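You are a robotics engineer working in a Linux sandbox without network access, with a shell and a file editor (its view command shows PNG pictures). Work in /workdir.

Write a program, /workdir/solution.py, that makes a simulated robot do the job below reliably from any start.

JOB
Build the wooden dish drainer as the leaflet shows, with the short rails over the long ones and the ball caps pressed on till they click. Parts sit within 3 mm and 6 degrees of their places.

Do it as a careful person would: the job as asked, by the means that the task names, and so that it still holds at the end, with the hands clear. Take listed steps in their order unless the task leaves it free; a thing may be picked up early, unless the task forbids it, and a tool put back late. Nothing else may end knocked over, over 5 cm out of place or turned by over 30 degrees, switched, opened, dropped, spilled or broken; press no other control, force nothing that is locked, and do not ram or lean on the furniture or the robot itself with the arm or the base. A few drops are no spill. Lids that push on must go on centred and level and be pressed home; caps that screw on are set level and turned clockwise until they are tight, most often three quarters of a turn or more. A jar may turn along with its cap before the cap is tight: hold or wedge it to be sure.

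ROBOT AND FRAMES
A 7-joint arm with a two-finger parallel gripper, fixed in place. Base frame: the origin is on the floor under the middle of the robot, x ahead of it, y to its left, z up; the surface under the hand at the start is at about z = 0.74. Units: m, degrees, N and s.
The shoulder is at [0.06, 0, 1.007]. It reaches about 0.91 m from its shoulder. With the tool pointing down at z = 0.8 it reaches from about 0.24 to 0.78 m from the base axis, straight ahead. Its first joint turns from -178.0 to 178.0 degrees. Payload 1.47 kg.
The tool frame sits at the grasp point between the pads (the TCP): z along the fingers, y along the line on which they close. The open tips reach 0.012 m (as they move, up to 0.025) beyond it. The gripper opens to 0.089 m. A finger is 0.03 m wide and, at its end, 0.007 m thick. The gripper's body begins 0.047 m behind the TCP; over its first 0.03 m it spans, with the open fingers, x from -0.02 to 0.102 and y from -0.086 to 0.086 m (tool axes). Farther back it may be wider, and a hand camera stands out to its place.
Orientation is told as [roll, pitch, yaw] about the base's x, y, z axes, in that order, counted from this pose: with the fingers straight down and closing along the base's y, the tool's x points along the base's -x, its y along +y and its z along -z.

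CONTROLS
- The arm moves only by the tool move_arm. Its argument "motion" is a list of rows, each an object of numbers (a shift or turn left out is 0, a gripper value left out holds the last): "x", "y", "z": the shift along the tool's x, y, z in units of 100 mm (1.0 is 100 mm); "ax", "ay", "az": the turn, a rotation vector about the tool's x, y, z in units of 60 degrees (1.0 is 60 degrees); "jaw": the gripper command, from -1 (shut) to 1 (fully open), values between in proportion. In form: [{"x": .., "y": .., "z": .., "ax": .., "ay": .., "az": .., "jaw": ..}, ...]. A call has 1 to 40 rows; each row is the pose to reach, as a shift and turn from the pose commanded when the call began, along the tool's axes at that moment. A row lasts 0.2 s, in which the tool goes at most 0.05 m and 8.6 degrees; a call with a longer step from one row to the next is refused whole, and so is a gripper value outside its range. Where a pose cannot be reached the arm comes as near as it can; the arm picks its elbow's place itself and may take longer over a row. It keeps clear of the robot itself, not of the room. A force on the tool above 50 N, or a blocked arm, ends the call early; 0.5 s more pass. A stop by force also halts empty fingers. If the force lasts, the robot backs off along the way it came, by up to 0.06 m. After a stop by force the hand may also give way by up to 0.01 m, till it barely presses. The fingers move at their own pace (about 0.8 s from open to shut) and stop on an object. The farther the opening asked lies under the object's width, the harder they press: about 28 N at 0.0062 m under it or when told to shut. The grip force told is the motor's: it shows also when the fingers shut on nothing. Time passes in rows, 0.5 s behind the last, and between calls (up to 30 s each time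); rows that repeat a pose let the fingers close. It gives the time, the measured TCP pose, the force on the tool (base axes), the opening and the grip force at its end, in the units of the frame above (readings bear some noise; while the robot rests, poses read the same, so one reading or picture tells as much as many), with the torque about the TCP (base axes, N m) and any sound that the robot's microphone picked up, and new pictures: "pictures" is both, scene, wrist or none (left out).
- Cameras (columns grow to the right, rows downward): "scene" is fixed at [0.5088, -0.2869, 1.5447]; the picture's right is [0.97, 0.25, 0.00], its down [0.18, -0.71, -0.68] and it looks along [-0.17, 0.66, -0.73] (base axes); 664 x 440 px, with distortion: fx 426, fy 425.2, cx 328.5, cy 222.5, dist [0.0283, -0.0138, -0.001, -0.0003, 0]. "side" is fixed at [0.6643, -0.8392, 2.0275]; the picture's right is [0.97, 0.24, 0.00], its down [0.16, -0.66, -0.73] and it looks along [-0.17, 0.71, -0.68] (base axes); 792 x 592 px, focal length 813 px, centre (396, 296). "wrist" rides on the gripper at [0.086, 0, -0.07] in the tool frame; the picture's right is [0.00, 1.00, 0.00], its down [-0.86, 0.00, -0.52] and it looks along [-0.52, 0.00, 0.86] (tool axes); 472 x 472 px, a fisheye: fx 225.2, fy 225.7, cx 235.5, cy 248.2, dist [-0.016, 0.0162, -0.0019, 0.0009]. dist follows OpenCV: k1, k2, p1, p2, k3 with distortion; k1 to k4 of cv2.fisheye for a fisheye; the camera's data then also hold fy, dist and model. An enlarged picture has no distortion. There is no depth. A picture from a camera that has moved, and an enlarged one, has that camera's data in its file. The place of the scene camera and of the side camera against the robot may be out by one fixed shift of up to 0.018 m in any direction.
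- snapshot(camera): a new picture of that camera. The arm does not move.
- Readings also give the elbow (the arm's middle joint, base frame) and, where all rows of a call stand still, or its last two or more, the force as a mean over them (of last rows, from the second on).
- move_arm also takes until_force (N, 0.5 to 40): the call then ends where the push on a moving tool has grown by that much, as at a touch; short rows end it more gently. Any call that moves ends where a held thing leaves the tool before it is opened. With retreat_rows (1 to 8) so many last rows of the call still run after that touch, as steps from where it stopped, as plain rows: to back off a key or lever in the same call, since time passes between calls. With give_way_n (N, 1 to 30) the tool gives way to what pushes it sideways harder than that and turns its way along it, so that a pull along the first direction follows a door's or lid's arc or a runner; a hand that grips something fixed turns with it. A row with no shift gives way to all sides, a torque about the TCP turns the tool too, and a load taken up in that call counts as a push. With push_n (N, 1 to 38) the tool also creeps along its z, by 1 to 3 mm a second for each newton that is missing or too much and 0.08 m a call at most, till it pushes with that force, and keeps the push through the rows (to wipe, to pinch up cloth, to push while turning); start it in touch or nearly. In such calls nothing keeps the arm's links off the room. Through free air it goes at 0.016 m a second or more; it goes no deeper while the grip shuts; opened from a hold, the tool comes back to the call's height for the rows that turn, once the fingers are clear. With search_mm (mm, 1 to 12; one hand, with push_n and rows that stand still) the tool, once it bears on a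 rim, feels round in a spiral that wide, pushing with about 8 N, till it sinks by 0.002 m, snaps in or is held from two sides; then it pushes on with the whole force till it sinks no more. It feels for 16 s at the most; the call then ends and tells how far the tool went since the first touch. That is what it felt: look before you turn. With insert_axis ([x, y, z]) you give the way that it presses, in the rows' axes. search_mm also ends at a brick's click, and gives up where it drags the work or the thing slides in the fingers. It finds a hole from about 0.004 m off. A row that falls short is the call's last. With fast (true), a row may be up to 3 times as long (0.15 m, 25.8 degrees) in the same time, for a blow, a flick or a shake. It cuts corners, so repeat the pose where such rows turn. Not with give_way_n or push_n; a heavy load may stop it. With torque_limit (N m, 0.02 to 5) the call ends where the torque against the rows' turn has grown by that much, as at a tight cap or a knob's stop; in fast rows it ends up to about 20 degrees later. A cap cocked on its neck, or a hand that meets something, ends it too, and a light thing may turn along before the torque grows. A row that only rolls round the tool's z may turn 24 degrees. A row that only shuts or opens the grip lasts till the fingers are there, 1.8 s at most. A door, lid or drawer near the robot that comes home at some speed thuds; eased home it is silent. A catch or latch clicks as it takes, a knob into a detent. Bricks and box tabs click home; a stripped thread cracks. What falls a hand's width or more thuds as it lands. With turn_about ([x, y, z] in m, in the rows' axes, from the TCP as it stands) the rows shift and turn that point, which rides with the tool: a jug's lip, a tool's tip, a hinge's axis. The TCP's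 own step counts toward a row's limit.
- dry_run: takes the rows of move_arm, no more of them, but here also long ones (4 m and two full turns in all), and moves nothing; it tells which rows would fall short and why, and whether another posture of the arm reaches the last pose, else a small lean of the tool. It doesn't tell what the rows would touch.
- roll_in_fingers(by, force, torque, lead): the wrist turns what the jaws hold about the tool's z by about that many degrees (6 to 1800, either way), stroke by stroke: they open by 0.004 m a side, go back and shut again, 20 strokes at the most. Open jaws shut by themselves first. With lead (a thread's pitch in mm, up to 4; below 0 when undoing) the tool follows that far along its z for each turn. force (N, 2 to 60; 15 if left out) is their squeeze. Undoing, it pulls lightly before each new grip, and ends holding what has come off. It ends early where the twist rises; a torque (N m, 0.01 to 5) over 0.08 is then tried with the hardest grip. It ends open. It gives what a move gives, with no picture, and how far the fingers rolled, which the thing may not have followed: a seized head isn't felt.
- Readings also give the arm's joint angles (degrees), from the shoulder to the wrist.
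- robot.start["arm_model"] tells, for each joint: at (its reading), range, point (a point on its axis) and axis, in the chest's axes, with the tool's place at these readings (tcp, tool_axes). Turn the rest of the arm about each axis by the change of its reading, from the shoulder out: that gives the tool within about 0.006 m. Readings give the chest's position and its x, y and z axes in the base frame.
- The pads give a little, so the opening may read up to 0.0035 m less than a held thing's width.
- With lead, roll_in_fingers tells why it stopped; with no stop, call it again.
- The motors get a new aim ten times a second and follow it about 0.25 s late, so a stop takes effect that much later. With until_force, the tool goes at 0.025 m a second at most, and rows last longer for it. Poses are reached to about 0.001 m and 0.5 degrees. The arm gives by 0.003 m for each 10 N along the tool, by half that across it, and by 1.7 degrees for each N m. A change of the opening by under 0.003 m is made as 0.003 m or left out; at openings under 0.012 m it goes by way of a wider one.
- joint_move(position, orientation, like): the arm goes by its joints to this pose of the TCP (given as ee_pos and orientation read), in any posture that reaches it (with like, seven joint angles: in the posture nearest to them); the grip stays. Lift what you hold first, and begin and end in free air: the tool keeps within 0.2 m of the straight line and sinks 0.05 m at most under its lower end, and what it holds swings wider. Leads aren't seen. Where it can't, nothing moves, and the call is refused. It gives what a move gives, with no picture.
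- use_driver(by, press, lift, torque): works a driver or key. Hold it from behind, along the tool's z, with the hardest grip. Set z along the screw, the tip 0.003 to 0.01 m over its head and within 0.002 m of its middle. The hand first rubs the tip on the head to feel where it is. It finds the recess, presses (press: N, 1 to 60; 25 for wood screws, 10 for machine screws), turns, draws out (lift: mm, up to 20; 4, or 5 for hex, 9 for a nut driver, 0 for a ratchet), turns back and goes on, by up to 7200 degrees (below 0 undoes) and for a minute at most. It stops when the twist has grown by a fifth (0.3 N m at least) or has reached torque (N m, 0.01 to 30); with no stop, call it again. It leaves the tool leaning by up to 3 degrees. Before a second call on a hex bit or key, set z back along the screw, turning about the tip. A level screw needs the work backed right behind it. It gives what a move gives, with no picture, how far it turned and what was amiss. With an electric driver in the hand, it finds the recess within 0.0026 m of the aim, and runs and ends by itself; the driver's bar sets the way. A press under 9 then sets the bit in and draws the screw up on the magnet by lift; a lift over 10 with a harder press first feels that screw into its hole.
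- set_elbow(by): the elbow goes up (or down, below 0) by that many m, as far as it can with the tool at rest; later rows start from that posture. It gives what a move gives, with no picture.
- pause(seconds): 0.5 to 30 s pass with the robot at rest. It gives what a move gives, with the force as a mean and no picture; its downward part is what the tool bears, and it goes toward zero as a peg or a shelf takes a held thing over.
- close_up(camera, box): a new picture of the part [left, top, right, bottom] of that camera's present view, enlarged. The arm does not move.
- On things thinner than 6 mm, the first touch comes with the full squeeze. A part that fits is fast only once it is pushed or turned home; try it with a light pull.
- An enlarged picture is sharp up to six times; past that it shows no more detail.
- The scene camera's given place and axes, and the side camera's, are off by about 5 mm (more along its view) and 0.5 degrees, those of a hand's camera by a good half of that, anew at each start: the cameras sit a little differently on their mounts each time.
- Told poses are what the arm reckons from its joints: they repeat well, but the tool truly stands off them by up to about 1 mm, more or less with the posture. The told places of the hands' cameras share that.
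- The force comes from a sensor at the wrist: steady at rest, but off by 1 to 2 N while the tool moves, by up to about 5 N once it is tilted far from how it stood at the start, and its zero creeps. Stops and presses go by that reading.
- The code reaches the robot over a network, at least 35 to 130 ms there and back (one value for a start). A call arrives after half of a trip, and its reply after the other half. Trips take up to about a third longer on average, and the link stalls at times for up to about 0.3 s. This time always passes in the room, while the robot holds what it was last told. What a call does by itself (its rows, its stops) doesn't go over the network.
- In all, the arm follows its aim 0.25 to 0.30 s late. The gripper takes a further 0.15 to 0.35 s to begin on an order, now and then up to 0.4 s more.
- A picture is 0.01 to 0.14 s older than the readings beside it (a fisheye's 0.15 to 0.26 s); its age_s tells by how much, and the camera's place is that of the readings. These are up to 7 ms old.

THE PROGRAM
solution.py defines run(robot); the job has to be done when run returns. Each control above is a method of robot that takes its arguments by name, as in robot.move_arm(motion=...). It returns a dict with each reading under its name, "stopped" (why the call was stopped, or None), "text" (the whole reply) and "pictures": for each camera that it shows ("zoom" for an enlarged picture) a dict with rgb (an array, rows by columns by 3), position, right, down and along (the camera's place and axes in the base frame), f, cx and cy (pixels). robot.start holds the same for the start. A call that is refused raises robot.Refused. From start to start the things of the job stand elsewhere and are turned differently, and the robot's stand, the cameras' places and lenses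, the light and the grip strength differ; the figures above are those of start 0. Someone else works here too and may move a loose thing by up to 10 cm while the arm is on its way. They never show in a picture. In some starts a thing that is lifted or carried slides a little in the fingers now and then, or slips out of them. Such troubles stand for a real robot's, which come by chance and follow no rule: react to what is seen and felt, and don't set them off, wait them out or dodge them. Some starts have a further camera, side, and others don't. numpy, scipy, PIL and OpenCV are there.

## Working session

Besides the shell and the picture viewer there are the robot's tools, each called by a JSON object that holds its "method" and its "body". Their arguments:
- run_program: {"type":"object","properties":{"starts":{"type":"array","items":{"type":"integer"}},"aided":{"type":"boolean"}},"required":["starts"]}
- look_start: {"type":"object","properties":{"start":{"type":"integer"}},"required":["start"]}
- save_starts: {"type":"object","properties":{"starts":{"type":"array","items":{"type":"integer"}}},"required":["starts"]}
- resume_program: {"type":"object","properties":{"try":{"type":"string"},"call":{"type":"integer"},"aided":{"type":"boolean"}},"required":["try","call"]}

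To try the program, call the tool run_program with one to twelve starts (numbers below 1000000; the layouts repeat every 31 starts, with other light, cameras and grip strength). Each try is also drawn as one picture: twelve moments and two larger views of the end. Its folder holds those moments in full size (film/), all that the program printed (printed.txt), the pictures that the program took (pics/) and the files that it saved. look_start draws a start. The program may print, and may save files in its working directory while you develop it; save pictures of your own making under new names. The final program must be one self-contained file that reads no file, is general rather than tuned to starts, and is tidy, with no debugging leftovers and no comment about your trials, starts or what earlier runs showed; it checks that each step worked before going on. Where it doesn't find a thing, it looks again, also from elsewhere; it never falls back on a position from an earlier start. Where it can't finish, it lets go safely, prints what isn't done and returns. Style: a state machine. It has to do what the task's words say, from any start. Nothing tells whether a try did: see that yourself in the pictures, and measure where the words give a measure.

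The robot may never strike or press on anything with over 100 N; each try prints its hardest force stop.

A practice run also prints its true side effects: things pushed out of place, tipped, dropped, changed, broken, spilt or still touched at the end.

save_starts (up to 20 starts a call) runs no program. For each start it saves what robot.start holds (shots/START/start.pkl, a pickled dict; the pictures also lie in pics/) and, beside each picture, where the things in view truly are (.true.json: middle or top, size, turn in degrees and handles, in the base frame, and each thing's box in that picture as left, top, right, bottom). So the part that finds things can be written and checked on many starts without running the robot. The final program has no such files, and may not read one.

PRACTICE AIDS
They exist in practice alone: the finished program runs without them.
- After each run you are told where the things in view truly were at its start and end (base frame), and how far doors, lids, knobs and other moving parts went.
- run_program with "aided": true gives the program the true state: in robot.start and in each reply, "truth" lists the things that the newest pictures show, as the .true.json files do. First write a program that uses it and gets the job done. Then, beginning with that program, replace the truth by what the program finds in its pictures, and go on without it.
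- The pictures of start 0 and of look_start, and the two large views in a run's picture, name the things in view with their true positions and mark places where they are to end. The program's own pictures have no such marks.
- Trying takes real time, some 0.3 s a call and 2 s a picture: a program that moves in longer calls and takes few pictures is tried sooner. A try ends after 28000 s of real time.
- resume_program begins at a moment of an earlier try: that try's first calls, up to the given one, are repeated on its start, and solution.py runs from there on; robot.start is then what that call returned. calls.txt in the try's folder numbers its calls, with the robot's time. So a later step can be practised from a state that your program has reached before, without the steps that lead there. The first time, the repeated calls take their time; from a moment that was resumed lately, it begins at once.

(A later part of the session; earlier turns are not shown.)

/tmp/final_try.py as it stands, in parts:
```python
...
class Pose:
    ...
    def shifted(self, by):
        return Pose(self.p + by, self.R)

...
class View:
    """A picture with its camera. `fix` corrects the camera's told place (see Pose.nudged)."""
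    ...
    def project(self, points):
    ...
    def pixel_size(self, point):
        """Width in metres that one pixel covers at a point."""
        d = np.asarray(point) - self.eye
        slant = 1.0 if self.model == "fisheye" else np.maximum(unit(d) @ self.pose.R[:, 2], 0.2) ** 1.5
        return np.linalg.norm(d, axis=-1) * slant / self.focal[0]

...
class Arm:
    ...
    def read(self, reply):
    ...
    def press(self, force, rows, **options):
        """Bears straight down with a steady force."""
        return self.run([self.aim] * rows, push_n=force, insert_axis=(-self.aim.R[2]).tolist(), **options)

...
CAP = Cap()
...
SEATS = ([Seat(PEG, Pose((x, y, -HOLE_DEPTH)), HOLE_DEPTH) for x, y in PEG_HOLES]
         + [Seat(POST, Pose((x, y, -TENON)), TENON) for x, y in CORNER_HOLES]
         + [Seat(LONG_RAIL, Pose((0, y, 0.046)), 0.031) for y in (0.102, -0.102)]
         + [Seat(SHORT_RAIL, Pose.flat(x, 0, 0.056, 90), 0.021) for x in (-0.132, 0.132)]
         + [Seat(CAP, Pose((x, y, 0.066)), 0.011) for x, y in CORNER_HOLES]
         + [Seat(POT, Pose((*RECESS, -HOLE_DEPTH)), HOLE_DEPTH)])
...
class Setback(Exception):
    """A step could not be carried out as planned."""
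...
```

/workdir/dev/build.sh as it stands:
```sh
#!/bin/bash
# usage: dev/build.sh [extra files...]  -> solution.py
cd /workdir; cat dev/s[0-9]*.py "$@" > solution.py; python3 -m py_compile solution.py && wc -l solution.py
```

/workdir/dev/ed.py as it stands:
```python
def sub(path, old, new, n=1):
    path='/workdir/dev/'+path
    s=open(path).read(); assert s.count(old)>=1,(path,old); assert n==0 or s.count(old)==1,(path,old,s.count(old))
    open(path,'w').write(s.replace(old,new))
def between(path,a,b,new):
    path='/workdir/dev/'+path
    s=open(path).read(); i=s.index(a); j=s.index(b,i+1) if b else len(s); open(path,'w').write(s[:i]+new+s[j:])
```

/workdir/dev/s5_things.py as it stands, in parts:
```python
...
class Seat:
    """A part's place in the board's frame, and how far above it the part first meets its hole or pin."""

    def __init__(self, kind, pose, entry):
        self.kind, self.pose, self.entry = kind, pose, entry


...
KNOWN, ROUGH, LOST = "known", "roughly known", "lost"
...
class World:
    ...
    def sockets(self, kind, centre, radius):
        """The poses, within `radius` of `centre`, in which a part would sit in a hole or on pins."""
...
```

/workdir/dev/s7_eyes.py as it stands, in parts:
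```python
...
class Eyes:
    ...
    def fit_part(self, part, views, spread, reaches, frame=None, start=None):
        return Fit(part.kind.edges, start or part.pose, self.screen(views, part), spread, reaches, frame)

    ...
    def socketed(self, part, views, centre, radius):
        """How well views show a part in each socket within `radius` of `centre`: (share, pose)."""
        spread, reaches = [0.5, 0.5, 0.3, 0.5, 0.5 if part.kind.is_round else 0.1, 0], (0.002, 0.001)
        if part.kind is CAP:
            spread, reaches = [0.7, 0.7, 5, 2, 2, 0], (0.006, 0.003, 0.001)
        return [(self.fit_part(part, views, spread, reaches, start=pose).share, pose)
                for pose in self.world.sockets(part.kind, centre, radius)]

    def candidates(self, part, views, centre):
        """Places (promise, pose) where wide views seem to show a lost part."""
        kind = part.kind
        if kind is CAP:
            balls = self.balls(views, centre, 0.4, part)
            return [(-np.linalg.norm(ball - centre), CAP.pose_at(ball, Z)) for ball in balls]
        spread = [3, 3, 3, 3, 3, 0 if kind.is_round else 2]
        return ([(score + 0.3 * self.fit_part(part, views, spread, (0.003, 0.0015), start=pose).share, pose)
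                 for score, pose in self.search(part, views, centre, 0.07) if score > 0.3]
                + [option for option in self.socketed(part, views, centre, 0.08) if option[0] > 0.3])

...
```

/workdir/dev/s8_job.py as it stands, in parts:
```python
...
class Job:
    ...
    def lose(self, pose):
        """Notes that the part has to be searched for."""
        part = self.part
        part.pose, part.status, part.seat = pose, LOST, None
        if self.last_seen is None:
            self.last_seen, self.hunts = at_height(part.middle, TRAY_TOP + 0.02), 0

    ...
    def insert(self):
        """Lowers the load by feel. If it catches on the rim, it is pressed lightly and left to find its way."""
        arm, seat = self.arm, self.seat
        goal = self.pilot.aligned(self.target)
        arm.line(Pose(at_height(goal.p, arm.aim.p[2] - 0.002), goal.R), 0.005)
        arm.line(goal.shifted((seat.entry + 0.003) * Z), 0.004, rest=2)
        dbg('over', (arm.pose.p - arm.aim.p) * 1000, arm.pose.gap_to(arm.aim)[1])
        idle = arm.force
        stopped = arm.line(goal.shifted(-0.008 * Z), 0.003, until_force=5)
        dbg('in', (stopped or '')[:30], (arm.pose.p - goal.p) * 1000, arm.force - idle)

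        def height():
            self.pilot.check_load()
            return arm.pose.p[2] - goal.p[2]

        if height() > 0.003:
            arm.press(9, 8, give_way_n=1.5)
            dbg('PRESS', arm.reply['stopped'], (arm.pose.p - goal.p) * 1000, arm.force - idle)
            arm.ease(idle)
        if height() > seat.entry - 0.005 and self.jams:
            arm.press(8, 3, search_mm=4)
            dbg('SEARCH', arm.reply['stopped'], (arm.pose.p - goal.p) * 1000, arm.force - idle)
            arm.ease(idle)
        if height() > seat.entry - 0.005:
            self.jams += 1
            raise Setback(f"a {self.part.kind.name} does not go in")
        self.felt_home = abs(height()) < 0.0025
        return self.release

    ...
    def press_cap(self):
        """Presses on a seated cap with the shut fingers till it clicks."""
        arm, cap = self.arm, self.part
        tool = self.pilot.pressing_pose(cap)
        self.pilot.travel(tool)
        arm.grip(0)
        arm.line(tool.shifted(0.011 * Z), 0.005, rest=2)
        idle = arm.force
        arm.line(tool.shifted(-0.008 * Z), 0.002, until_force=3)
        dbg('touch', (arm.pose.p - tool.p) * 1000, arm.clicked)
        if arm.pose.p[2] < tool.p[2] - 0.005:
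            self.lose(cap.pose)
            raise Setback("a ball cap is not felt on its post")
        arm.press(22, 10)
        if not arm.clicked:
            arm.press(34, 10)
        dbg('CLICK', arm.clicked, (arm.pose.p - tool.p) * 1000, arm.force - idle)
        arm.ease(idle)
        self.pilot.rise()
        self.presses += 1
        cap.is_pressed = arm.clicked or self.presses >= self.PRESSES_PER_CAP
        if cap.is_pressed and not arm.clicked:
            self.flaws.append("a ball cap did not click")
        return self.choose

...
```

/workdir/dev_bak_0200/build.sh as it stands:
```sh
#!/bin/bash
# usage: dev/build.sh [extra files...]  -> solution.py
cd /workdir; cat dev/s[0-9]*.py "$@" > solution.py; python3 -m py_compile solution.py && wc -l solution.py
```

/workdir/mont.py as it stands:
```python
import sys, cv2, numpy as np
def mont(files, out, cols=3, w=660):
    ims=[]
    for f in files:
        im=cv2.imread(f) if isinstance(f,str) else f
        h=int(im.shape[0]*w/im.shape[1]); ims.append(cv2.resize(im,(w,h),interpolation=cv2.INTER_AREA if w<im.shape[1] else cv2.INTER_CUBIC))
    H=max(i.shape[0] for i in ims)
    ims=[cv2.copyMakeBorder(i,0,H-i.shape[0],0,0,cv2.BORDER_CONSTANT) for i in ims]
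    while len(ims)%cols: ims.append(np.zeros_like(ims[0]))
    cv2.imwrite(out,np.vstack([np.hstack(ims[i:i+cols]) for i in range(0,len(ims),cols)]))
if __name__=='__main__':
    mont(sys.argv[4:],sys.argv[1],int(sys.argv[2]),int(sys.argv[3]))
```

View /tmp/m.jpg

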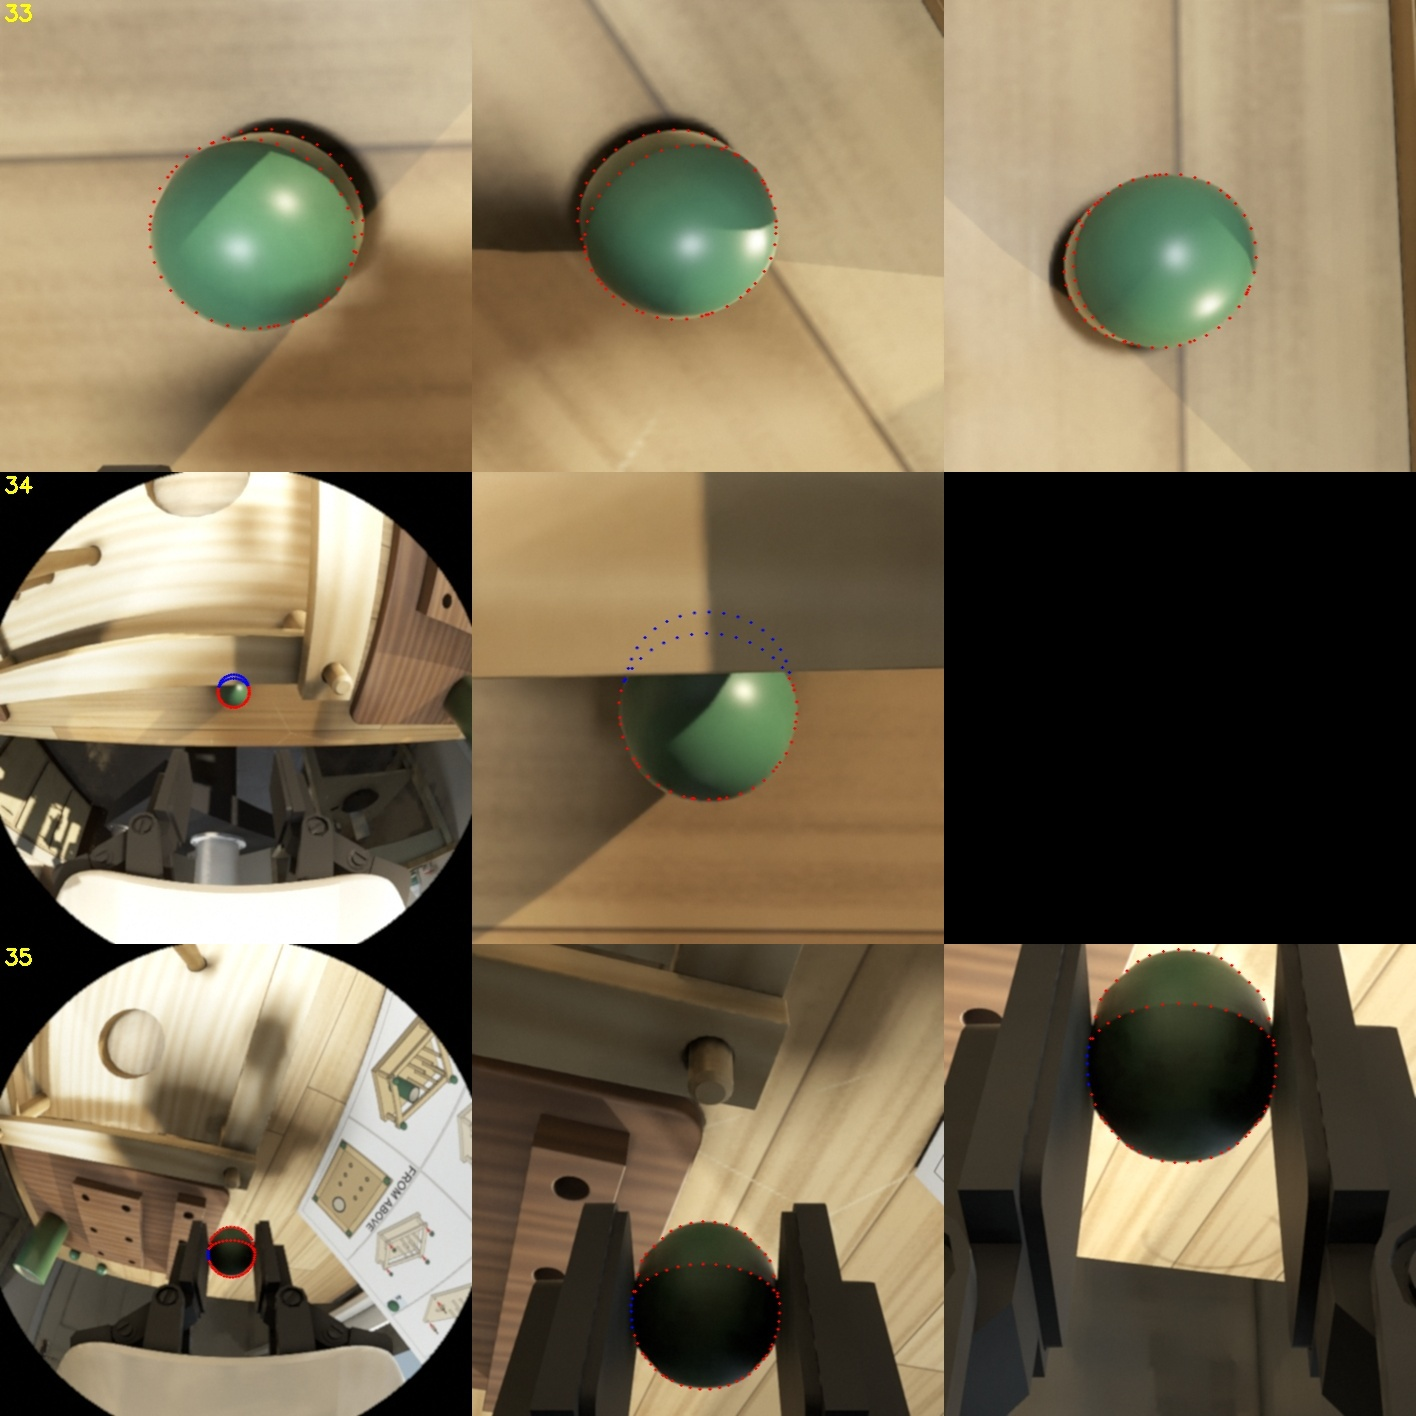

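```bash
cd /workdir && cat dev/fits.py | head -30; cat dev/off.py | head -40; grep "^final ball" runs/025_start99/debug.txt; python3 - <<'E'
exec(open('/workdir/dev/fits.py').read())
import json
d='/workdir/runs/025_start99/pics/'
ims=[]
for n in ('523_wrist','530_wrist','538_wrist','541_wrist','543_wrist','545_wrist'):
    j=json.load(open(d+n+'.json')); j['rgb']=cv2.imread(d+n+'.png')
    v=View(j,np.zeros(6)); row=[]
    for p in ((0.588,0.430,.842),(0.394,0.609,.842)):
        u=v.project(np.array(p)); h=0.04/v.pixel_size(np.array(p))
        row.append(cv2.resize(cv2.getRectSubPix(j['rgb'],(int(2*h),int(2*h)),tuple(map(float,u))),(260,260),interpolation=cv2.INTER_CUBIC))
    ims.append(np.vstack(row))
cv2.imwrite('/tmp/m.jpg',np.hstack(ims))
E
```

```text
exec(open('/workdir/dev/off.py').read())
def load_fits(d):
    out=[]; f=open(d+'/fits.pkl','rb'); tags={}
    lines=open(d+'/debug.txt').read().split('\n')
    for a,b in zip(lines,lines[1:]):
        if b.startswith('   pic'): tags[int(b.split()[1])]=a.split()[0]
    while True:
        try: e=pickle.load(f)
        except EOFError: break
        e['tag']=tags.get(e['n']); e['dir']=d; out.append(e)
    return out
def fit_views(e):
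    vs=[]
    for s in e['views']:
        v=View(callpic(e['dir'],int(s['pic'].split('_')[0])),np.zeros(6)); v.pose=Pose(*s['pose']); v.screens=[Box(Pose(p,R),-h,h) for p,R,h in s['screens']]; vs.append(v)
    return vs
import pickle,sys,glob
sys.path.insert(0,'/workdir')
from mont import mont
for f in sorted(glob.glob('/workdir/dev/s[0-9]*.py')): exec(compile(open(f).read(),f,'exec'))
dbg=lambda *a:None
dbg_fit=dbg
def rect(v,pose,xr,yr,res,grid=0.02):
    u,w=np.meshgrid(np.arange(*xr,res),np.arange(yr[1],yr[0],-res))
    im=np.nan_to_num(v.sample(pose(np.stack([u,w,0*u],-1))))[...,::-1].astype(np.uint8).copy()
    if grid:
        ov=im.copy()
        for g in np.arange(np.ceil(xr[0]/grid)*grid,xr[1],grid):
            k=int(round((g-xr[0])/res)); cv2.line(ov,(k,0),(k,9999),(255,128,0),1); cv2.putText(im,f'{g*1000:.0f}',(k,10),0,.33,(0,255,255)); cv2.putText(ov,f'{g*1000:.0f}',(k,10),0,.33,(0,255,255))
        for g in np.arange(np.ceil(yr[0]/grid)*grid,yr[1],grid):
            k=int(round((yr[1]-g)/res)); cv2.line(ov,(0,k),(9999,k),(255,128,0),1); cv2.putText(im,f'{g*1000:.0f}',(0,k),0,.33,(0,255,255)); cv2.putText(ov,f'{g*1000:.0f}',(0,k),0,.33,(0,255,255))
        im=cv2.addWeighted(im,.65,ov,.35,0)
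    return im
def truth(r,name): return [t for t in r['truth'] if name in t['name']]
def draw(v,edges,pose=None,scale=2,col=(0,0,255),im=None):
    if im is None: im=cv2.resize(v.rgb[...,::-1].astype(np.uint8),None,fx=scale,fy=scale,interpolation=cv2.INTER_CUBIC)
    P=edges[:,:3] if pose is None else pose(edges[:,:3])
    for u in (v.project(P)+.5)*scale-.5:
        if np.all(np.abs(u)<5000): cv2.circle(im,(int(u[0]*16),int(u[1]*16)),16,col,-1,cv2.LINE_AA,4)
    return im
import json
def loadpic(path):
    j=json.load(open(path+'.json')); j['rgb']=cv2.imread(path+'.png')[...,::-1]; return j
import os,functools
@functools.lru_cache(None)
def picmap(d):
    calls=[int(l.split()[0]) for l in open(d+'/calls.txt') if 'snapshot' in l or 'close_up' in l]
    files=sorted((f[:-4] for f in os.listdir(d+'/pics') if f.endswith('.png') and not f.startswith('000')),key=lambda f:int(f.split('_')[0]))
    return dict(zip(calls,files))
def callpic(d,n): return loadpic(d+'/pics/'+picmap(d)[n])
final ball cap [-0.15 -0.05 -0.66 -0.35 -0.5   0.  ] 115 0.6461 
final ball cap [ 0.33  1.44 -1.18  0.05 -0.5   0.  ] 72 0.3512 
final ball cap [-0.43 -0.35 -0.59 -0.13 -0.32  0.  ] 162 0.8223 
final ball cap [-0.29 -0.2  -1.1  -0.2   0.33  0.  ] 136 0.7312 
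```

View /tmp/m.jpg

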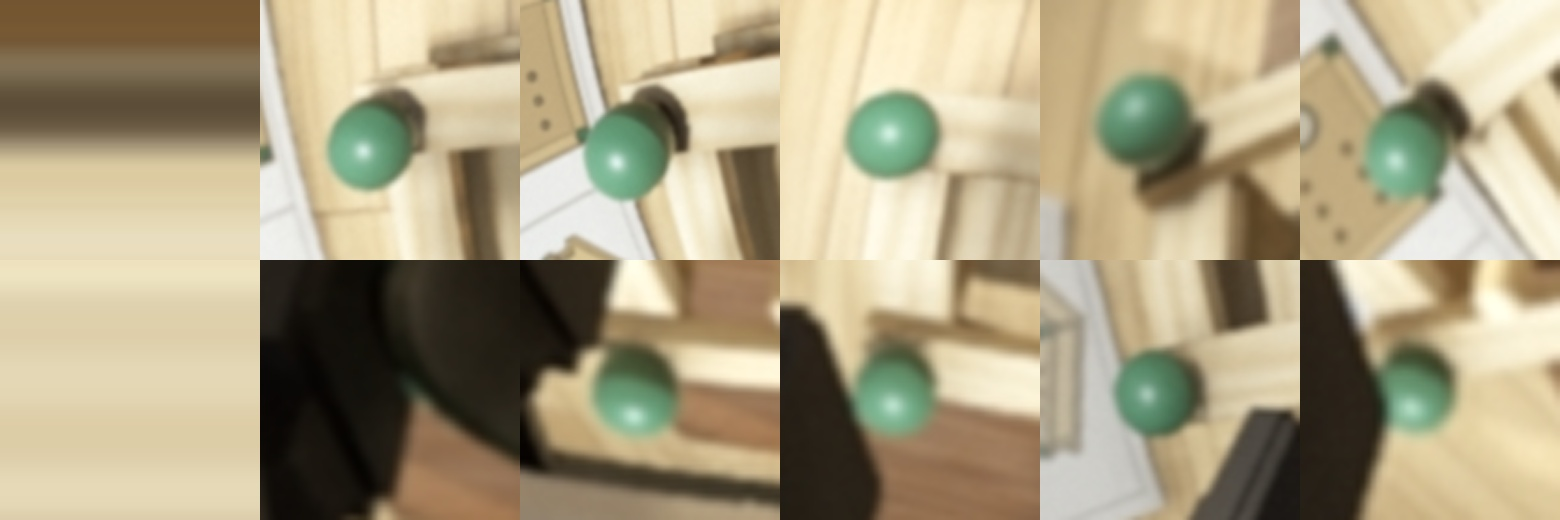

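```bash
cd /workdir && python3 - <<'E'
import glob,re
import numpy as np
def vec(l,k=0): return np.array([float(x) for x in re.findall(r'\[([^\]]*)\]',l)[k].split()])
for f in sorted(glob.glob('runs/01[6-9]_*/debug.txt')+glob.glob('runs/02*/debug.txt')):
    L=open(f).read().split('\n'); last=[]
    for i,l in enumerate(L):
        if l.startswith('== insert'): last=[]
        if l.startswith('in ') and '[' in l: last.append('in %s'%vec(l).round(1))
        if l.startswith('PRESS'): last.append('P %s f%s'%(vec(l).round(1),vec(l,1).round(1)))
        if l.startswith('touch'): t=vec(l)[2]
        if l.startswith('CLICK'):
            try:
                if t>-0.3 or 'False' in l: print(f[5:18],' '.join(last),'touch',t,l[:50])
            except Exception as e: pass
E
```

```text
024_start95/d in [ 1.  -0.   8.5] P [ 2.7  0.3 -0.3] f[-0.6 -0.2  5.5] touch -0.1044 CLICK True [ 4.45  1.   -1.7 ] [-1.91 -0.48 18.1 ]
025_start101/ in [-0.2  0.8  0.2] touch -0.2293 CLICK True [ 1.76  4.67 -1.73] [-0.83 -2.1  16.69]
025_start99/d in [0.6 0.8 9. ] P [-0.   1.2  2.8] f[-1.  -0.1  5.5] touch 3.8 CLICK False [4.75 5.34 3.3 ] [-2.69 -0.58 32.01]
025_start99/d in [0.6 0.8 9. ] P [-0.   1.2  2.8] f[-1.  -0.1  5.5] touch 4.0 CLICK False [3.85 5.64 3.3 ] [-2.37 -0.83 31.68]
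025_start99/d in [0.6 0.8 9. ] P [-0.   1.2  2.8] f[-1.  -0.1  5.5] touch 3.9 CLICK False [4.25 5.24 3.3 ] [-1.83 -0.69 31.79]
```

```bash
cd /workdir && python3 - <<'E'
import glob,re
import numpy as np
def vec(l,k=0): return np.array([float(x) for x in re.findall(r'\[([^\]]*)\]',l)[k].split()])
for f in sorted(glob.glob('runs/01[6-9]_*/debug.txt')+glob.glob('runs/02*/debug.txt')):
    L=open(f).read().split('\n'); kind=None; rec=[]
    for i,l in enumerate(L):
        if l.startswith('=='):
            if rec and kind=='ball cap' and len(rec)>1: print(f[5:18],' '.join(rec))
            rec=[]; m=re.match(r'== insert (\D+) ',l); kind=m and m.group(1)
        if kind and l.startswith('in ') and '[' in l: rec.append('in %s'%vec(l).round(1))
        if kind and l.startswith('PRESS'): rec.append('P %s f%s'%(vec(l).round(1),vec(l,1).round(1)))
E
grep -h "^over" runs/025*/debug.txt | python3 -c "
import sys,re,numpy as np
a=np.array([[float(x) for x in re.sub(r'[\[\]]',' ',l).split()[1:]] for l in sys.stdin]); print(len(a),a.mean(0),a.std(0),np.abs(a).max(0))"
```

```text
017_start33/d in [0.6 0.8 8.2] P [ 1.7  0.4 -0.1] f[-0.7 -0.2  5.3]
017_start33/d in [ 0.9 -0.4  8.7] P [ 1.9  0.2 -0.7] f[-0.5 -0.2  5.3]
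017_start33/d in [-0.5  0.4  8.1] P [ 0.1  1.  -0.4] f[-0.6 -0.2  7. ]
017_start33/d in [ 0.7 -0.5  8. ] P [ 1.7 -0.6 -0.6] f[-0.4  0.5  6.6]
017_start36/d in [0.4 0.8 9.1] P [ 1.4  0.9 -0.8] f[ 0.1 -0.3  4.5]
017_start37/d in [ 0.1 -0.1  7.6] P [ 0.5  1.3 -0.4] f[-0.2 -0.8  5.6]
017_start37/d in [-0.4  0.4  8.4] P [ 0.7  1.2 -0.2] f[-0.8 -0.4  5.4]
017_start37/d in [0.2 0.4 8.5] P [0.9 1.6 0.4] f[-0.1 -0.   5.7]
017_start37/d in [0.8 0.8 9.3] P [2.3 1.6 0.1] f[ 0.3 -0.2  6. ]
017_start39/d in [ 0.1  0.7 10.2] P [0.7 1.3 9.4] f[-0.  -0.4  8. ]
017_start39/d in [0.2 0.8 7.9] P [ 1.2  0.3 -0.8] f[-0.1 -0.2  5.6]
017_start39/d in [0.  0.7 9.2] P [1.2 2.4 0.1] f[-0.1 -0.7  6.5]
018_start63/d in [ 0.5 -0.   8.9] P [ 1.9  0.6 -0.1] f[-0.3 -0.3  6. ]
018_start63/d in [ 1.2 -0.3  9.3] P [ 2.6 -0.5  0.1] f[-0.9  0.2  5.6]
018_start63/d in [ 0.3 -0.2  8.8] P [ 1.6 -0.4  2.2] f[-0.2  0.2  6.3]
018_start71/d in [-0.   0.3  7.4] P [ 0.6  1.9 -0. ] f[-0.5 -0.6  6. ]
019_start72/d in [1.4 0.8 8.5] P [1.5 0.6 3.6] f[0.7 0.4 5.9]
023_start35/d in [0.6 0.2 8.8] P [ 1.7  1.2 -0.3] f[-0.7 -0.7  5.9]
024_start93/d in [0.4 0.6 8.7] P [ 0.4  2.  -0.6] f[-0.2 -0.7  6.7]
024_start93/d in [0.4 0.7 9. ] P [1.5 2.2 0.6] f[-0.5 -0.5  7.4]
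024_start94/d in [-0.2  0.1  8.5] P [ 2.2 -0.5 -0.5] f[-0.6  0.4  6.1]
024_start94/d in [0.  0.1 9.6] P [0.8 0.9 7.7] f[ 0.4 -0.3  7.1]
024_start94/d in [-0.4 -0.5  8.1] P [ 0.6  0.5 -1. ] f[-0.1 -0.2  4.2]
024_start95/d in [ 1.  -0.   8.5] P [ 2.7  0.3 -0.3] f[-0.6 -0.2  5.5]
024_start95/d in [1.6 0.3 9.1] P [ 2.4 -0.   0.1] f[-1.   0.   6.1]
024_start95/d in [ 1.1 -0.1  9.3] P [2.4 0.2 7.2] f[ 1.1 -0.6  7.6]
024_start95/d in [1.1 0.3 9.5] P [ 1.8 -0.1  8.9] f[-0.7  0.4  9.5]
024_start95/d in [0.5 0.3 7.9] P [ 1.8 -0.4 -0.5] f[-0.7  0.3  5.8]
024_start96/d in [0.  0.3 9.4] P [1.6 1.1 0.2] f[-0.2 -0.2  6.2]
024_start97/d in [ 0.4 -0.6  7.4] P [ 1.8 -0.8 -1.2] f[-0.3 -0.1  4.9]
024_start97/d in [ 1.2 -0.   9.3] P [ 2.8 -0.9  0.2] f[-0.3  0.4  5.6]
024_start98/d in [-0.5 -0.2  9.1] P [ 0.4  1.1 -0.6] f[-0.3 -0.5  5.7]
025_start100/ in [-0.2  0.8  8.8] P [ 2.3  1.5 -0. ] f[-0.2 -0.4  5.2]
025_start100/ in [0.7 0.6 8.8] P [1.1 1.8 0.7] f[-0.4 -0.5  5.5]
025_start102/ in [ 0.7 -0.1  7.5] P [ 1.4  0.8 -0.7] f[-0.5 -0.5  6. ]
025_start102/ in [0.8 0.7 9.3] P [ 0.8  2.3 -0.3] f[-0.3 -0.1  4.8]
025_start102/ in [0.5 0.4 8.8] P [1.1 1.8 0.4] f[-0.2 -0.4  6.5]
025_start103/ in [-0.   0.4  7.6] P [ 1.8  1.7 -0.2] f[-0.2 -0.4  4.8]
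025_start103/ in [0.3 0.1 9. ] P [1.7 0.5 7.5] f[-1.   0.9  7.9]
025_start103/ in [0.5 0.2 8.9] P [ 2.2  1.7 -0.2] f[-0.5 -0.4  6. ]
025_start104/ in [ 0.6 -0.2  8. ] P [ 1.4 -0.6 -0.1] f[-0.4  0.3  4.5]
025_start99/d in [-0.4  0.1  7.6] P [ 0.6  1.4 -0.2] f[-0.4 -1.   5.4]
025_start99/d in [0.6 0.8 9. ] P [-0.   1.2  2.8] f[-1.  -0.1  5.5]
114 [ 0.03369298  0.05884737 -0.05679298  0.21697193] [0.34561372 0.34320419 0.41743745 0.10162166] [0.9187 1.1572 0.9356 0.6193]
```

```bash
cd /workdir && cat dev/resume.py && python3 - <<'E'
exec(open('/workdir/dev/ed.py').read())
sub('s8_job.py','''        """Presses on a seated cap with the shut fingers till it clicks."""''','''        """Presses on a cap with the shut fingers till it clicks. One that has caught on its pin is taken off again."""''')
sub('s8_job.py','''        if arm.pose.p[2] < tool.p[2] - 0.005:
            self.lose(cap.pose)
            raise Setback("a ball cap is not felt on its post")
''','''        height = arm.pose.p[2] - tool.p[2]
        if height < -0.005:
            self.lose(cap.pose)
            raise Setback("a ball cap is not felt on its post")
        if height > 0.002:
            cap.pose, cap.seat = cap.pose.shifted((height + 0.001) * Z), None
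            raise Setback("a ball cap has caught on its pin")
''')
E
python3 dev/resume.py 025_start99:361; cat dev/r_state.py | cut -c1-200
```

```text
#!/usr/bin/env python3
# usage: dev/resume.py run_dir:call [run_dir:call ...] -> writes dev/r_state.py (state chosen by nearest board/tool pose)
import sys
S=[]
for a in sys.argv[1:]:
    d,c=a.split(':'); sts=[eval(l) for l in open(f'/workdir/runs/{d}/states.txt')]; st=[s for s in sts if s['call']==int(c)][-1]; S.append(st)
open('/workdir/dev/r_state.py','w').write(f'''
_STATES={S!r}
_init=Job.__init__
def _resumed(self,robot):
    r=robot.move_arm(motion=[dict(x=0.0)],pictures='wrist'); r['arm_model']={{'point':[0,[.06,0,0]]}}; robot.start=r; _CALL[0]=0
    _init(self,robot); self.arm.set_gap(self.arm.gap)
    b=[t for t in r['truth'] if 'board' in t['name']]
    st=min(_STATES,key=lambda s:np.linalg.norm(np.array(s['bases'][0][0][:2])-b[0]['centre'][:2])) if b else _STATES[0]
    restore(self,st); _CALL[0]=st['call']+1; self.find_board=self.choose
Job.__init__=_resumed
''')

_STATES=[{'call': 361, 'fix': [1.735027900895218, -2.7906759857302608, 3.997054779938316, -0.4145598843079511, 0.24368125537797025, -0.33329538826483057], 'leaflet': ([0.5780903869319673, 0.5851535013
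_init=Job.__init__
def _resumed(self,robot):
    r=robot.move_arm(motion=[dict(x=0.0)],pictures='wrist'); r['arm_model']={'point':[0,[.06,0,0]]}; robot.start=r; _CALL[0]=0
    _init(self,robot); self.arm.set_gap(self.arm.gap)
    b=[t for t in r['truth'] if 'board' in t['name']]
    st=min(_STATES,key=lambda s:np.linalg.norm(np.array(s['bases'][0][0][:2])-b[0]['centre'][:2])) if b else _STATES[0]
    restore(self,st); _CALL[0]=st['call']+1; self.find_board=self.choose
Job.__init__=_resumed
```

```bash
cd /workdir && cat > dev/e11.py <<'E'

# ---- development only: resume just before the press of the last seated cap
_restore=restore
def restore(self,st):
    _restore(self,st)
    caps=sorted([p for p in self.world.parts if p.kind is CAP and p.seat],key=lambda p:SEATS.index(p.seat))
    for c in caps[:-1]: c.is_pressed=True
    self.part,self.seat=caps[-1],caps[-1].seat
E
dev/build.sh dev/dbg.py dev/r_state.py dev/e11.py
```

```text
2212 solution.py
```

{"method": "resume_program", "body": {"try": "025_start99", "call": 361, "aided": true}}

```text
start 99: the program ran to its end; ended at 1087 s after 232 calls; force stops 0; side effects: none; picture: runs/026_start99/film.png
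truly, at the start (base frame, m): drilled drainer board middle [0.421, 0.444, 0.752], turned -43.0 degrees; plate peg middle [0.569, 0.223, 0.807], turned -45.0 degrees; plate peg middle [0.619, 0.173, 0.807], turned -45.0 degrees; plate peg middle [0.668, 0.124, 0.807], turned -45.0 degrees; plate peg middle [0.612, 0.265, 0.807], turned -45.0 degrees; plate peg middle [0.661, 0.216, 0.807], turned -45.0 degrees; plate peg middle [0.711, 0.166, 0.807], turned -45.0 degrees; corner post middle [0.656, 0.334, 0.8], turned -45.0 degrees; corner post middle [0.697, 0.293, 0.8], turned -45.0 degrees; corner post middle [0.738, 0.252, 0.8], turned -45.0 degrees; corner post middle [0.779, 0.211, 0.8], turned -45.0 degrees; long rail middle [0.122, 0.734, 0.767], turned 36.0 degrees; short rail middle [0.155, 0.689, 0.767], turned 36.0 degrees; long rail middle [0.188, 0.644, 0.767], turned 36.0 degrees; short rail middle [0.221, 0.598, 0.767], turned 36.0 degrees; cutlery pot middle [0.578, 0.08, 0.807], turned -171.0 degrees
truly, at the end (base frame, m): drilled drainer board middle [0.421, 0.445, 0.752], turned -43.0 degrees; plate peg middle [0.416, 0.504, 0.801], turned 32.0 degrees; plate peg middle [0.33, 0.475, 0.801], turned 2.0 degrees; plate peg middle [0.395, 0.415, 0.801], turned 47.0 degrees; plate peg middle [0.384, 0.534, 0.801], turned -13.0 degrees; plate peg middle [0.449, 0.474, 0.801], turned 47.0 degrees; plate peg middle [0.362, 0.445, 0.801], turned 48.0 degrees; corner post middle [0.394, 0.609, 0.794], turned 46.0 degrees; corner post middle [0.588, 0.43, 0.794], turned 31.0 degrees; corner post middle [0.255, 0.46, 0.794], turned 17.0 degrees; corner post middle [0.449, 0.28, 0.794], turned -86.0 degrees; long rail middle [0.352, 0.371, 0.815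], turned 137.0 degrees; short rail middle [0.519, 0.355, 0.825], turned 47.0 degrees; long rail middle [0.491, 0.519, 0.815], turned 137.0 degrees; short rail middle [0.325, 0.534, 0.825], turned 47.0 degrees; cutlery pot middle [0.476, 0.396, 0.801], turned 131.0 degrees
The dish drainer is built.
```

```bash
cd /workdir && grep -vE "^(ball|   pic|   state)" runs/026_start99/debug.txt | head -75 | cut -c1-150
```

```text
== choose ball cap 619.3 [ 28.1  45.3  24.5  66.4 -27.8  70.4 -97.3]
== press_cap ball cap 619.3 [ 28.1  45.3  24.5  66.4 -27.8  70.4 -97.3]
touch [0.65 0.54 3.9 ] False
SETBACK Setback('a ball cap has caught on its pin') 
== recover ball cap 630.0 [35.1 48.8  7.8 59.  -6.1 72.4  9.2]
== choose ball cap 633.1 [35.1 48.1  7.8 57.1 -6.  75.1  9.1]
== approach ball cap 633.1 [35.1 48.1  7.8 57.1 -6.  75.1  9.1]
hold 5.3899 [ 39.39   0.68   0.87  -3.71  -9.29 -21.79] 0.044
approach ball cap [0.5842 0.432  0.8349] [-1.87  1.45  0.    0.    0.    0.  ] 44 0.3492
== pick ball cap 636.1 [37.7 37.2  3.9 77.3 -7.3 56.4 26.5]
down None [-0.112   0.1735 -0.7067] [-1.  -0.5  0.1]
shut 0.0261 [-0.71 -0.53  0.  ] [ 0.07 -0.13  0.  ]
== carry ball cap 643.2 [38.1 37.6  3.7 78.2 -7.9 55.3 27.2]
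goal [ 39.35   0.68   0.86  -1.47 -10.    -6.68]
== align ball cap 645.4 [34.1 33.4  7.7 85.5 -7.7 51.5 11.9]
found board 0.1701 0.1664 [0.4185 0.4424 0.764 ] -45.321
board [0.89 1.58 0.  ] -0.3588 123 0.3083
stayed ball cap [0.57   0.4207 0.8655] [-0.66 -0.1  -0.21 -0.04 -0.12 -0.01] 100 0.5051
pin post [0.5873 0.4297 0.748 ] [-0.02 -0.53  0.   -0.15  0.01  0.  ] 80 0.7018
== insert ball cap 645.4 [34.1 33.4  7.7 85.5 -7.7 51.5 11.9]
over [ 0.0941  0.2935 -0.0136] 0.1369
in stopped in row 4: the force on [ 0.09  0.79 12.39] [-0.31 -0.3   0.65]
PRESS None [ 1.39  1.39 12.39] [-0.92 -0.66  7.55]
SETBACK Setback('a ball cap does not go in') 
== recover ball cap 658.5 [34.3 38.7  7.3 80.9 -8.1 50.6 11.8]
== carry ball cap 661.5 [34.2 37.6  7.5 79.6 -7.9 53.  11.5]
goal [ 39.22   0.68   0.86  -1.49 -10.11  -6.91]
== align ball cap 663.3 [33.9 33.8  7.8 84.8 -7.6 51.9 11.7]
found board 0.1632 0.1431 [0.4197 0.4418 0.764 ] -45.1799
board [0.0736 0.2549 0.    ] -0.0638 135 0.3462
stayed ball cap [0.5719 0.4203 0.8652] [-0.16 -0.36 -0.02 -0.01 -0.04 -0.01] 100 0.5128
pin post [0.5873 0.4299 0.748 ] [-0.31 -0.53  0.   -0.16  0.06  0.  ] 79 0.681
== insert ball cap 663.3 [33.9 33.8  7.8 84.8 -7.6 51.9 11.7]
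over [ 0.3961  0.1208 -0.1199] 0.2596
in stopped in row 4: the force on [ 0.3   0.32 12.08] [-0.22 -0.09  0.9 ]
PRESS None [ 1.3   1.22 12.18] [-0.92 -0.41  7.74]
SEARCH None [ 0.6   1.12 11.78] [-0.6   0.    7.93]
SETBACK Setback('a ball cap does not go in') 
== recover ball cap 697.5 [33.9 38.8  7.7 80.7 -7.9 50.8 11.4]
== carry ball cap 700.5 [33.8 37.5  7.9 79.6 -7.7 53.2 11.2]
goal [ 39.17   0.68   0.86  -1.48 -10.15  -6.93]
== align ball cap 702.3 [33.7 33.7  8.  85.  -7.6 51.7 12. ]
found board 0.1621 0.1692 [0.4169 0.4429 0.764 ] -45.6951
board [0.5163 0.1488 0.    ] -0.065 103 0.2641
stayed ball cap [0.5724 0.4206 0.8659] [-0.12  0.02 -0.02 -0.07 -0.05 -0.01] 97 0.4899
pin post [0.5873 0.4299 0.748 ] [-0.98 -0.56  0.   -0.03  0.24  0.  ] 84 0.7241
== insert ball cap 702.3 [33.7 33.7  8.  85.  -7.6 51.7 12. ]
over [-0.5277 -0.0316 -0.2248] 0.1279
in stopped in row 4: the force on [-0.13  0.77 11.88] [-0.3  -0.04  0.8 ]
PRESS None [ 0.87  0.87 11.68] [-1.26 -0.19  7.78]
SEARCH None [ 0.77  0.17 11.48] [-1.   -0.01  7.91]
SETBACK Setback('a ball cap does not go in') 
== recover ball cap 736.5 [33.8 38.9  7.7 80.6 -8.  51.1 12. ]
== set_down ball cap 739.6 [33.8 37.8  7.8 79.3 -7.8 53.5 11.8]
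rest stopped in row 9: the force on the tool changed by as much as was asked; the commanded pose now lies on the row's line, as far along as the tool 
== study ball cap 748.4 [26.7 41.8  4.  80.9 -6.  47.7 12.9]
board [ 0.631 -0.431  0.   ] 0.3123 227 0.3758
measure 0.874 [(0.87, 23), (0.85, 25), (0.83, 21), (0.8, 23), (0.78, 29), (0.77, 29), (0.74, 30)] [0.04 0.03 0.06 0.53 0.52 0.  ]
study ball cap [0.6605 0.3306 0.7712] [-0.01  0.02 -0.   -0.4   0.28  0.  ] 229 0.5872
== choose ball cap 767.8 [  13.5   44.5   25.9   77.6  -31.    58.4 -110.7]
== approach ball cap 767.8 [  13.5   44.5   25.9   77.6  -31.    58.4 -110.7]
shift 1.4218 [ 29.52   0.68   0.8  -14.97  -2.85 -30.95] 0.044
approach ball cap [0.6604 0.3306 0.7712] [-0.08  0.1   0.    0.    0.   -1.6 ] 98 0.7424
== pick ball cap 786.1 [ 37.1  49.5  -4.9  64.6 -12.7  65.1  40.5]
down None [0.0422 0.3764 0.1302] [-1.2  0.3  0. ]
shut 0.0252 [-1.18  0.13  0.14] [-0.06 -0.18  0.01]
== set_down ball cap 793.5 [ 37.3  50.5  -5.3  66.  -12.7  62.7  42.6]
rest stopped in row 9: the force on the tool changed by as much as was asked; the commanded pose now lies on the row's line, as far along as the tool 
== study ball cap 802.4 [21.4 45.3  5.9 71.2 -3.2 73.6  7.1]
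board [-0.0363 -1.0515  0.    ] 0.0457 128 0.5818
measure 0.904 [(0.9, 1), (0.8, 8), (0.8, 8), (0.8, 9), (0.79, 8), (0.78, 11), (0.75, 11)] [0.03 0.03 0.06 0.54 0.5  0.  ]
study ball cap [0.6113 0.2649 0.7661] [-0.03 -0.02 -0.   -0.37 -0.13  0.  ] 220 0.5946
== choose ball cap 819.6 [   3.8   30.7   26.5   97.9  -28.4   49.1 -118.2]
== approach ball cap 819.6 [   3.8   30.7   26.5   97.9  -28.4   49.1 -118.2]
hold 4.5634 [25.68  0.61  0.8   0.75 -9.97  4.32] 0.044
```

```bash
cd /workdir && python3 - <<'E'
exec(open('/workdir/dev/ed.py').read())
sub('s8_job.py','''            cap.pose, cap.seat = cap.pose.shifted((height + 0.001) * Z), None
''','''            cap.pose, cap.seat, cap.status = cap.pose.shifted(height * Z), None, ROUGH
''')
sub('s8_job.py','''        if height() > 0.003:
            arm.press(9''','''        if height() > min(0.003, seat.leeway):
            arm.press(9''')
sub('s8_job.py','''        if height() > seat.entry - 0.005 and self.jams:''','''        if height() > seat.entry - 0.005 and self.jams:''')
sub('s8_job.py','''        if height() > seat.entry - 0.005:
            self.jams += 1''','''        if height() > seat.leeway:
            self.jams += 1''')
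sub('s5_things.py','''    """A part's place in the board's frame, and how far above it the part first meets its hole or pin."""

    def __init__(self, kind, pose, entry):
        self.kind, self.pose, self.entry = kind, pose, entry
''','''    """A part's place in the board's frame.

    The part first meets its hole or pin `entry` above that, and drops home by itself from `leeway` above.
    """

    def __init__(self, kind, pose, entry):
        self.kind, self.pose, self.entry = kind, pose, entry
        self.leeway = 0.002 if kind is CAP else entry - 0.005
''')
between('s7_eyes.py','''        spread, reaches = [0.5, 0.5, 0.3''','''    def candidates''','''        spread, reaches = [0.5, 0.5, 0.3, 0.5, 0.5 if part.kind.is_round else 0.1, 0], (0.002, 0.001)
        if part.kind is CAP:
            spread, reaches = [0.7, 0.7, 2, 2, 2, 0], (0.003, 0.001)
        fits = [(self.fit_part(part, views, spread, reaches, start=pose), pose)
                for pose in self.world.sockets(part.kind, centre, radius)]
        return [(fit.share * (fit.change[2] < 2), pose) for fit, pose in fits]

''')
E
dev/build.sh dev/dbg.py dev/r_state.py dev/e11.py
```

```text
2217 solution.py
```

{"method": "resume_program", "body": {"try": "025_start99", "call": 361, "aided": true}}

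```text
start 99: the program ran to its end; ended at 1193 s after 280 calls; force stops 0; side effects: none; picture: runs/027_start99/film.png
truly, at the start (base frame, m): drilled drainer board middle [0.421, 0.444, 0.752], turned -43.0 degrees; plate peg middle [0.569, 0.223, 0.807], turned -45.0 degrees; plate peg middle [0.619, 0.173, 0.807], turned -45.0 degrees; plate peg middle [0.668, 0.124, 0.807], turned -45.0 degrees; plate peg middle [0.612, 0.265, 0.807], turned -45.0 degrees; plate peg middle [0.661, 0.216, 0.807], turned -45.0 degrees; plate peg middle [0.711, 0.166, 0.807], turned -45.0 degrees; corner post middle [0.656, 0.334, 0.8], turned -45.0 degrees; corner post middle [0.697, 0.293, 0.8], turned -45.0 degrees; corner post middle [0.738, 0.252, 0.8], turned -45.0 degrees; corner post middle [0.779, 0.211, 0.8], turned -45.0 degrees; long rail middle [0.122, 0.734, 0.767], turned 36.0 degrees; short rail middle [0.155, 0.689, 0.767], turned 36.0 degrees; long rail middle [0.188, 0.644, 0.767], turned 36.0 degrees; short rail middle [0.221, 0.598, 0.767], turned 36.0 degrees; cutlery pot middle [0.578, 0.08, 0.807], turned -171.0 degrees
truly, at the end (base frame, m): drilled drainer board middle [0.422, 0.445, 0.752], turned -43.0 degrees; plate peg middle [0.416, 0.504, 0.801], turned 32.0 degrees; plate peg middle [0.33, 0.475, 0.801], turned 2.0 degrees; plate peg middle [0.395, 0.415, 0.801], turned 47.0 degrees; plate peg middle [0.384, 0.534, 0.801], turned -13.0 degrees; plate peg middle [0.449, 0.474, 0.801], turned 47.0 degrees; plate peg middle [0.362, 0.445, 0.801], turned 48.0 degrees; corner post middle [0.394, 0.609, 0.794], turned 40.0 degrees; corner post middle [0.588, 0.43, 0.794], turned 10.0 degrees; corner post middle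 [0.255, 0.46, 0.794], turned 15.0 degrees; corner post middle [0.449, 0.28, 0.794], turned -76.0 degrees; long rail middle [0.353, 0.37, 0.815], turned 137.0 degrees; short rail middle [0.519, 0.355, 0.825], turned 47.0 degrees; long rail middle [0.492, 0.52, 0.815], turned 137.0 degrees; short rail middle [0.325, 0.534, 0.825], turned 47.0 degrees; cutlery pot middle [0.476, 0.396, 0.801], turned 131.0 degrees
The dish drainer is built.
```

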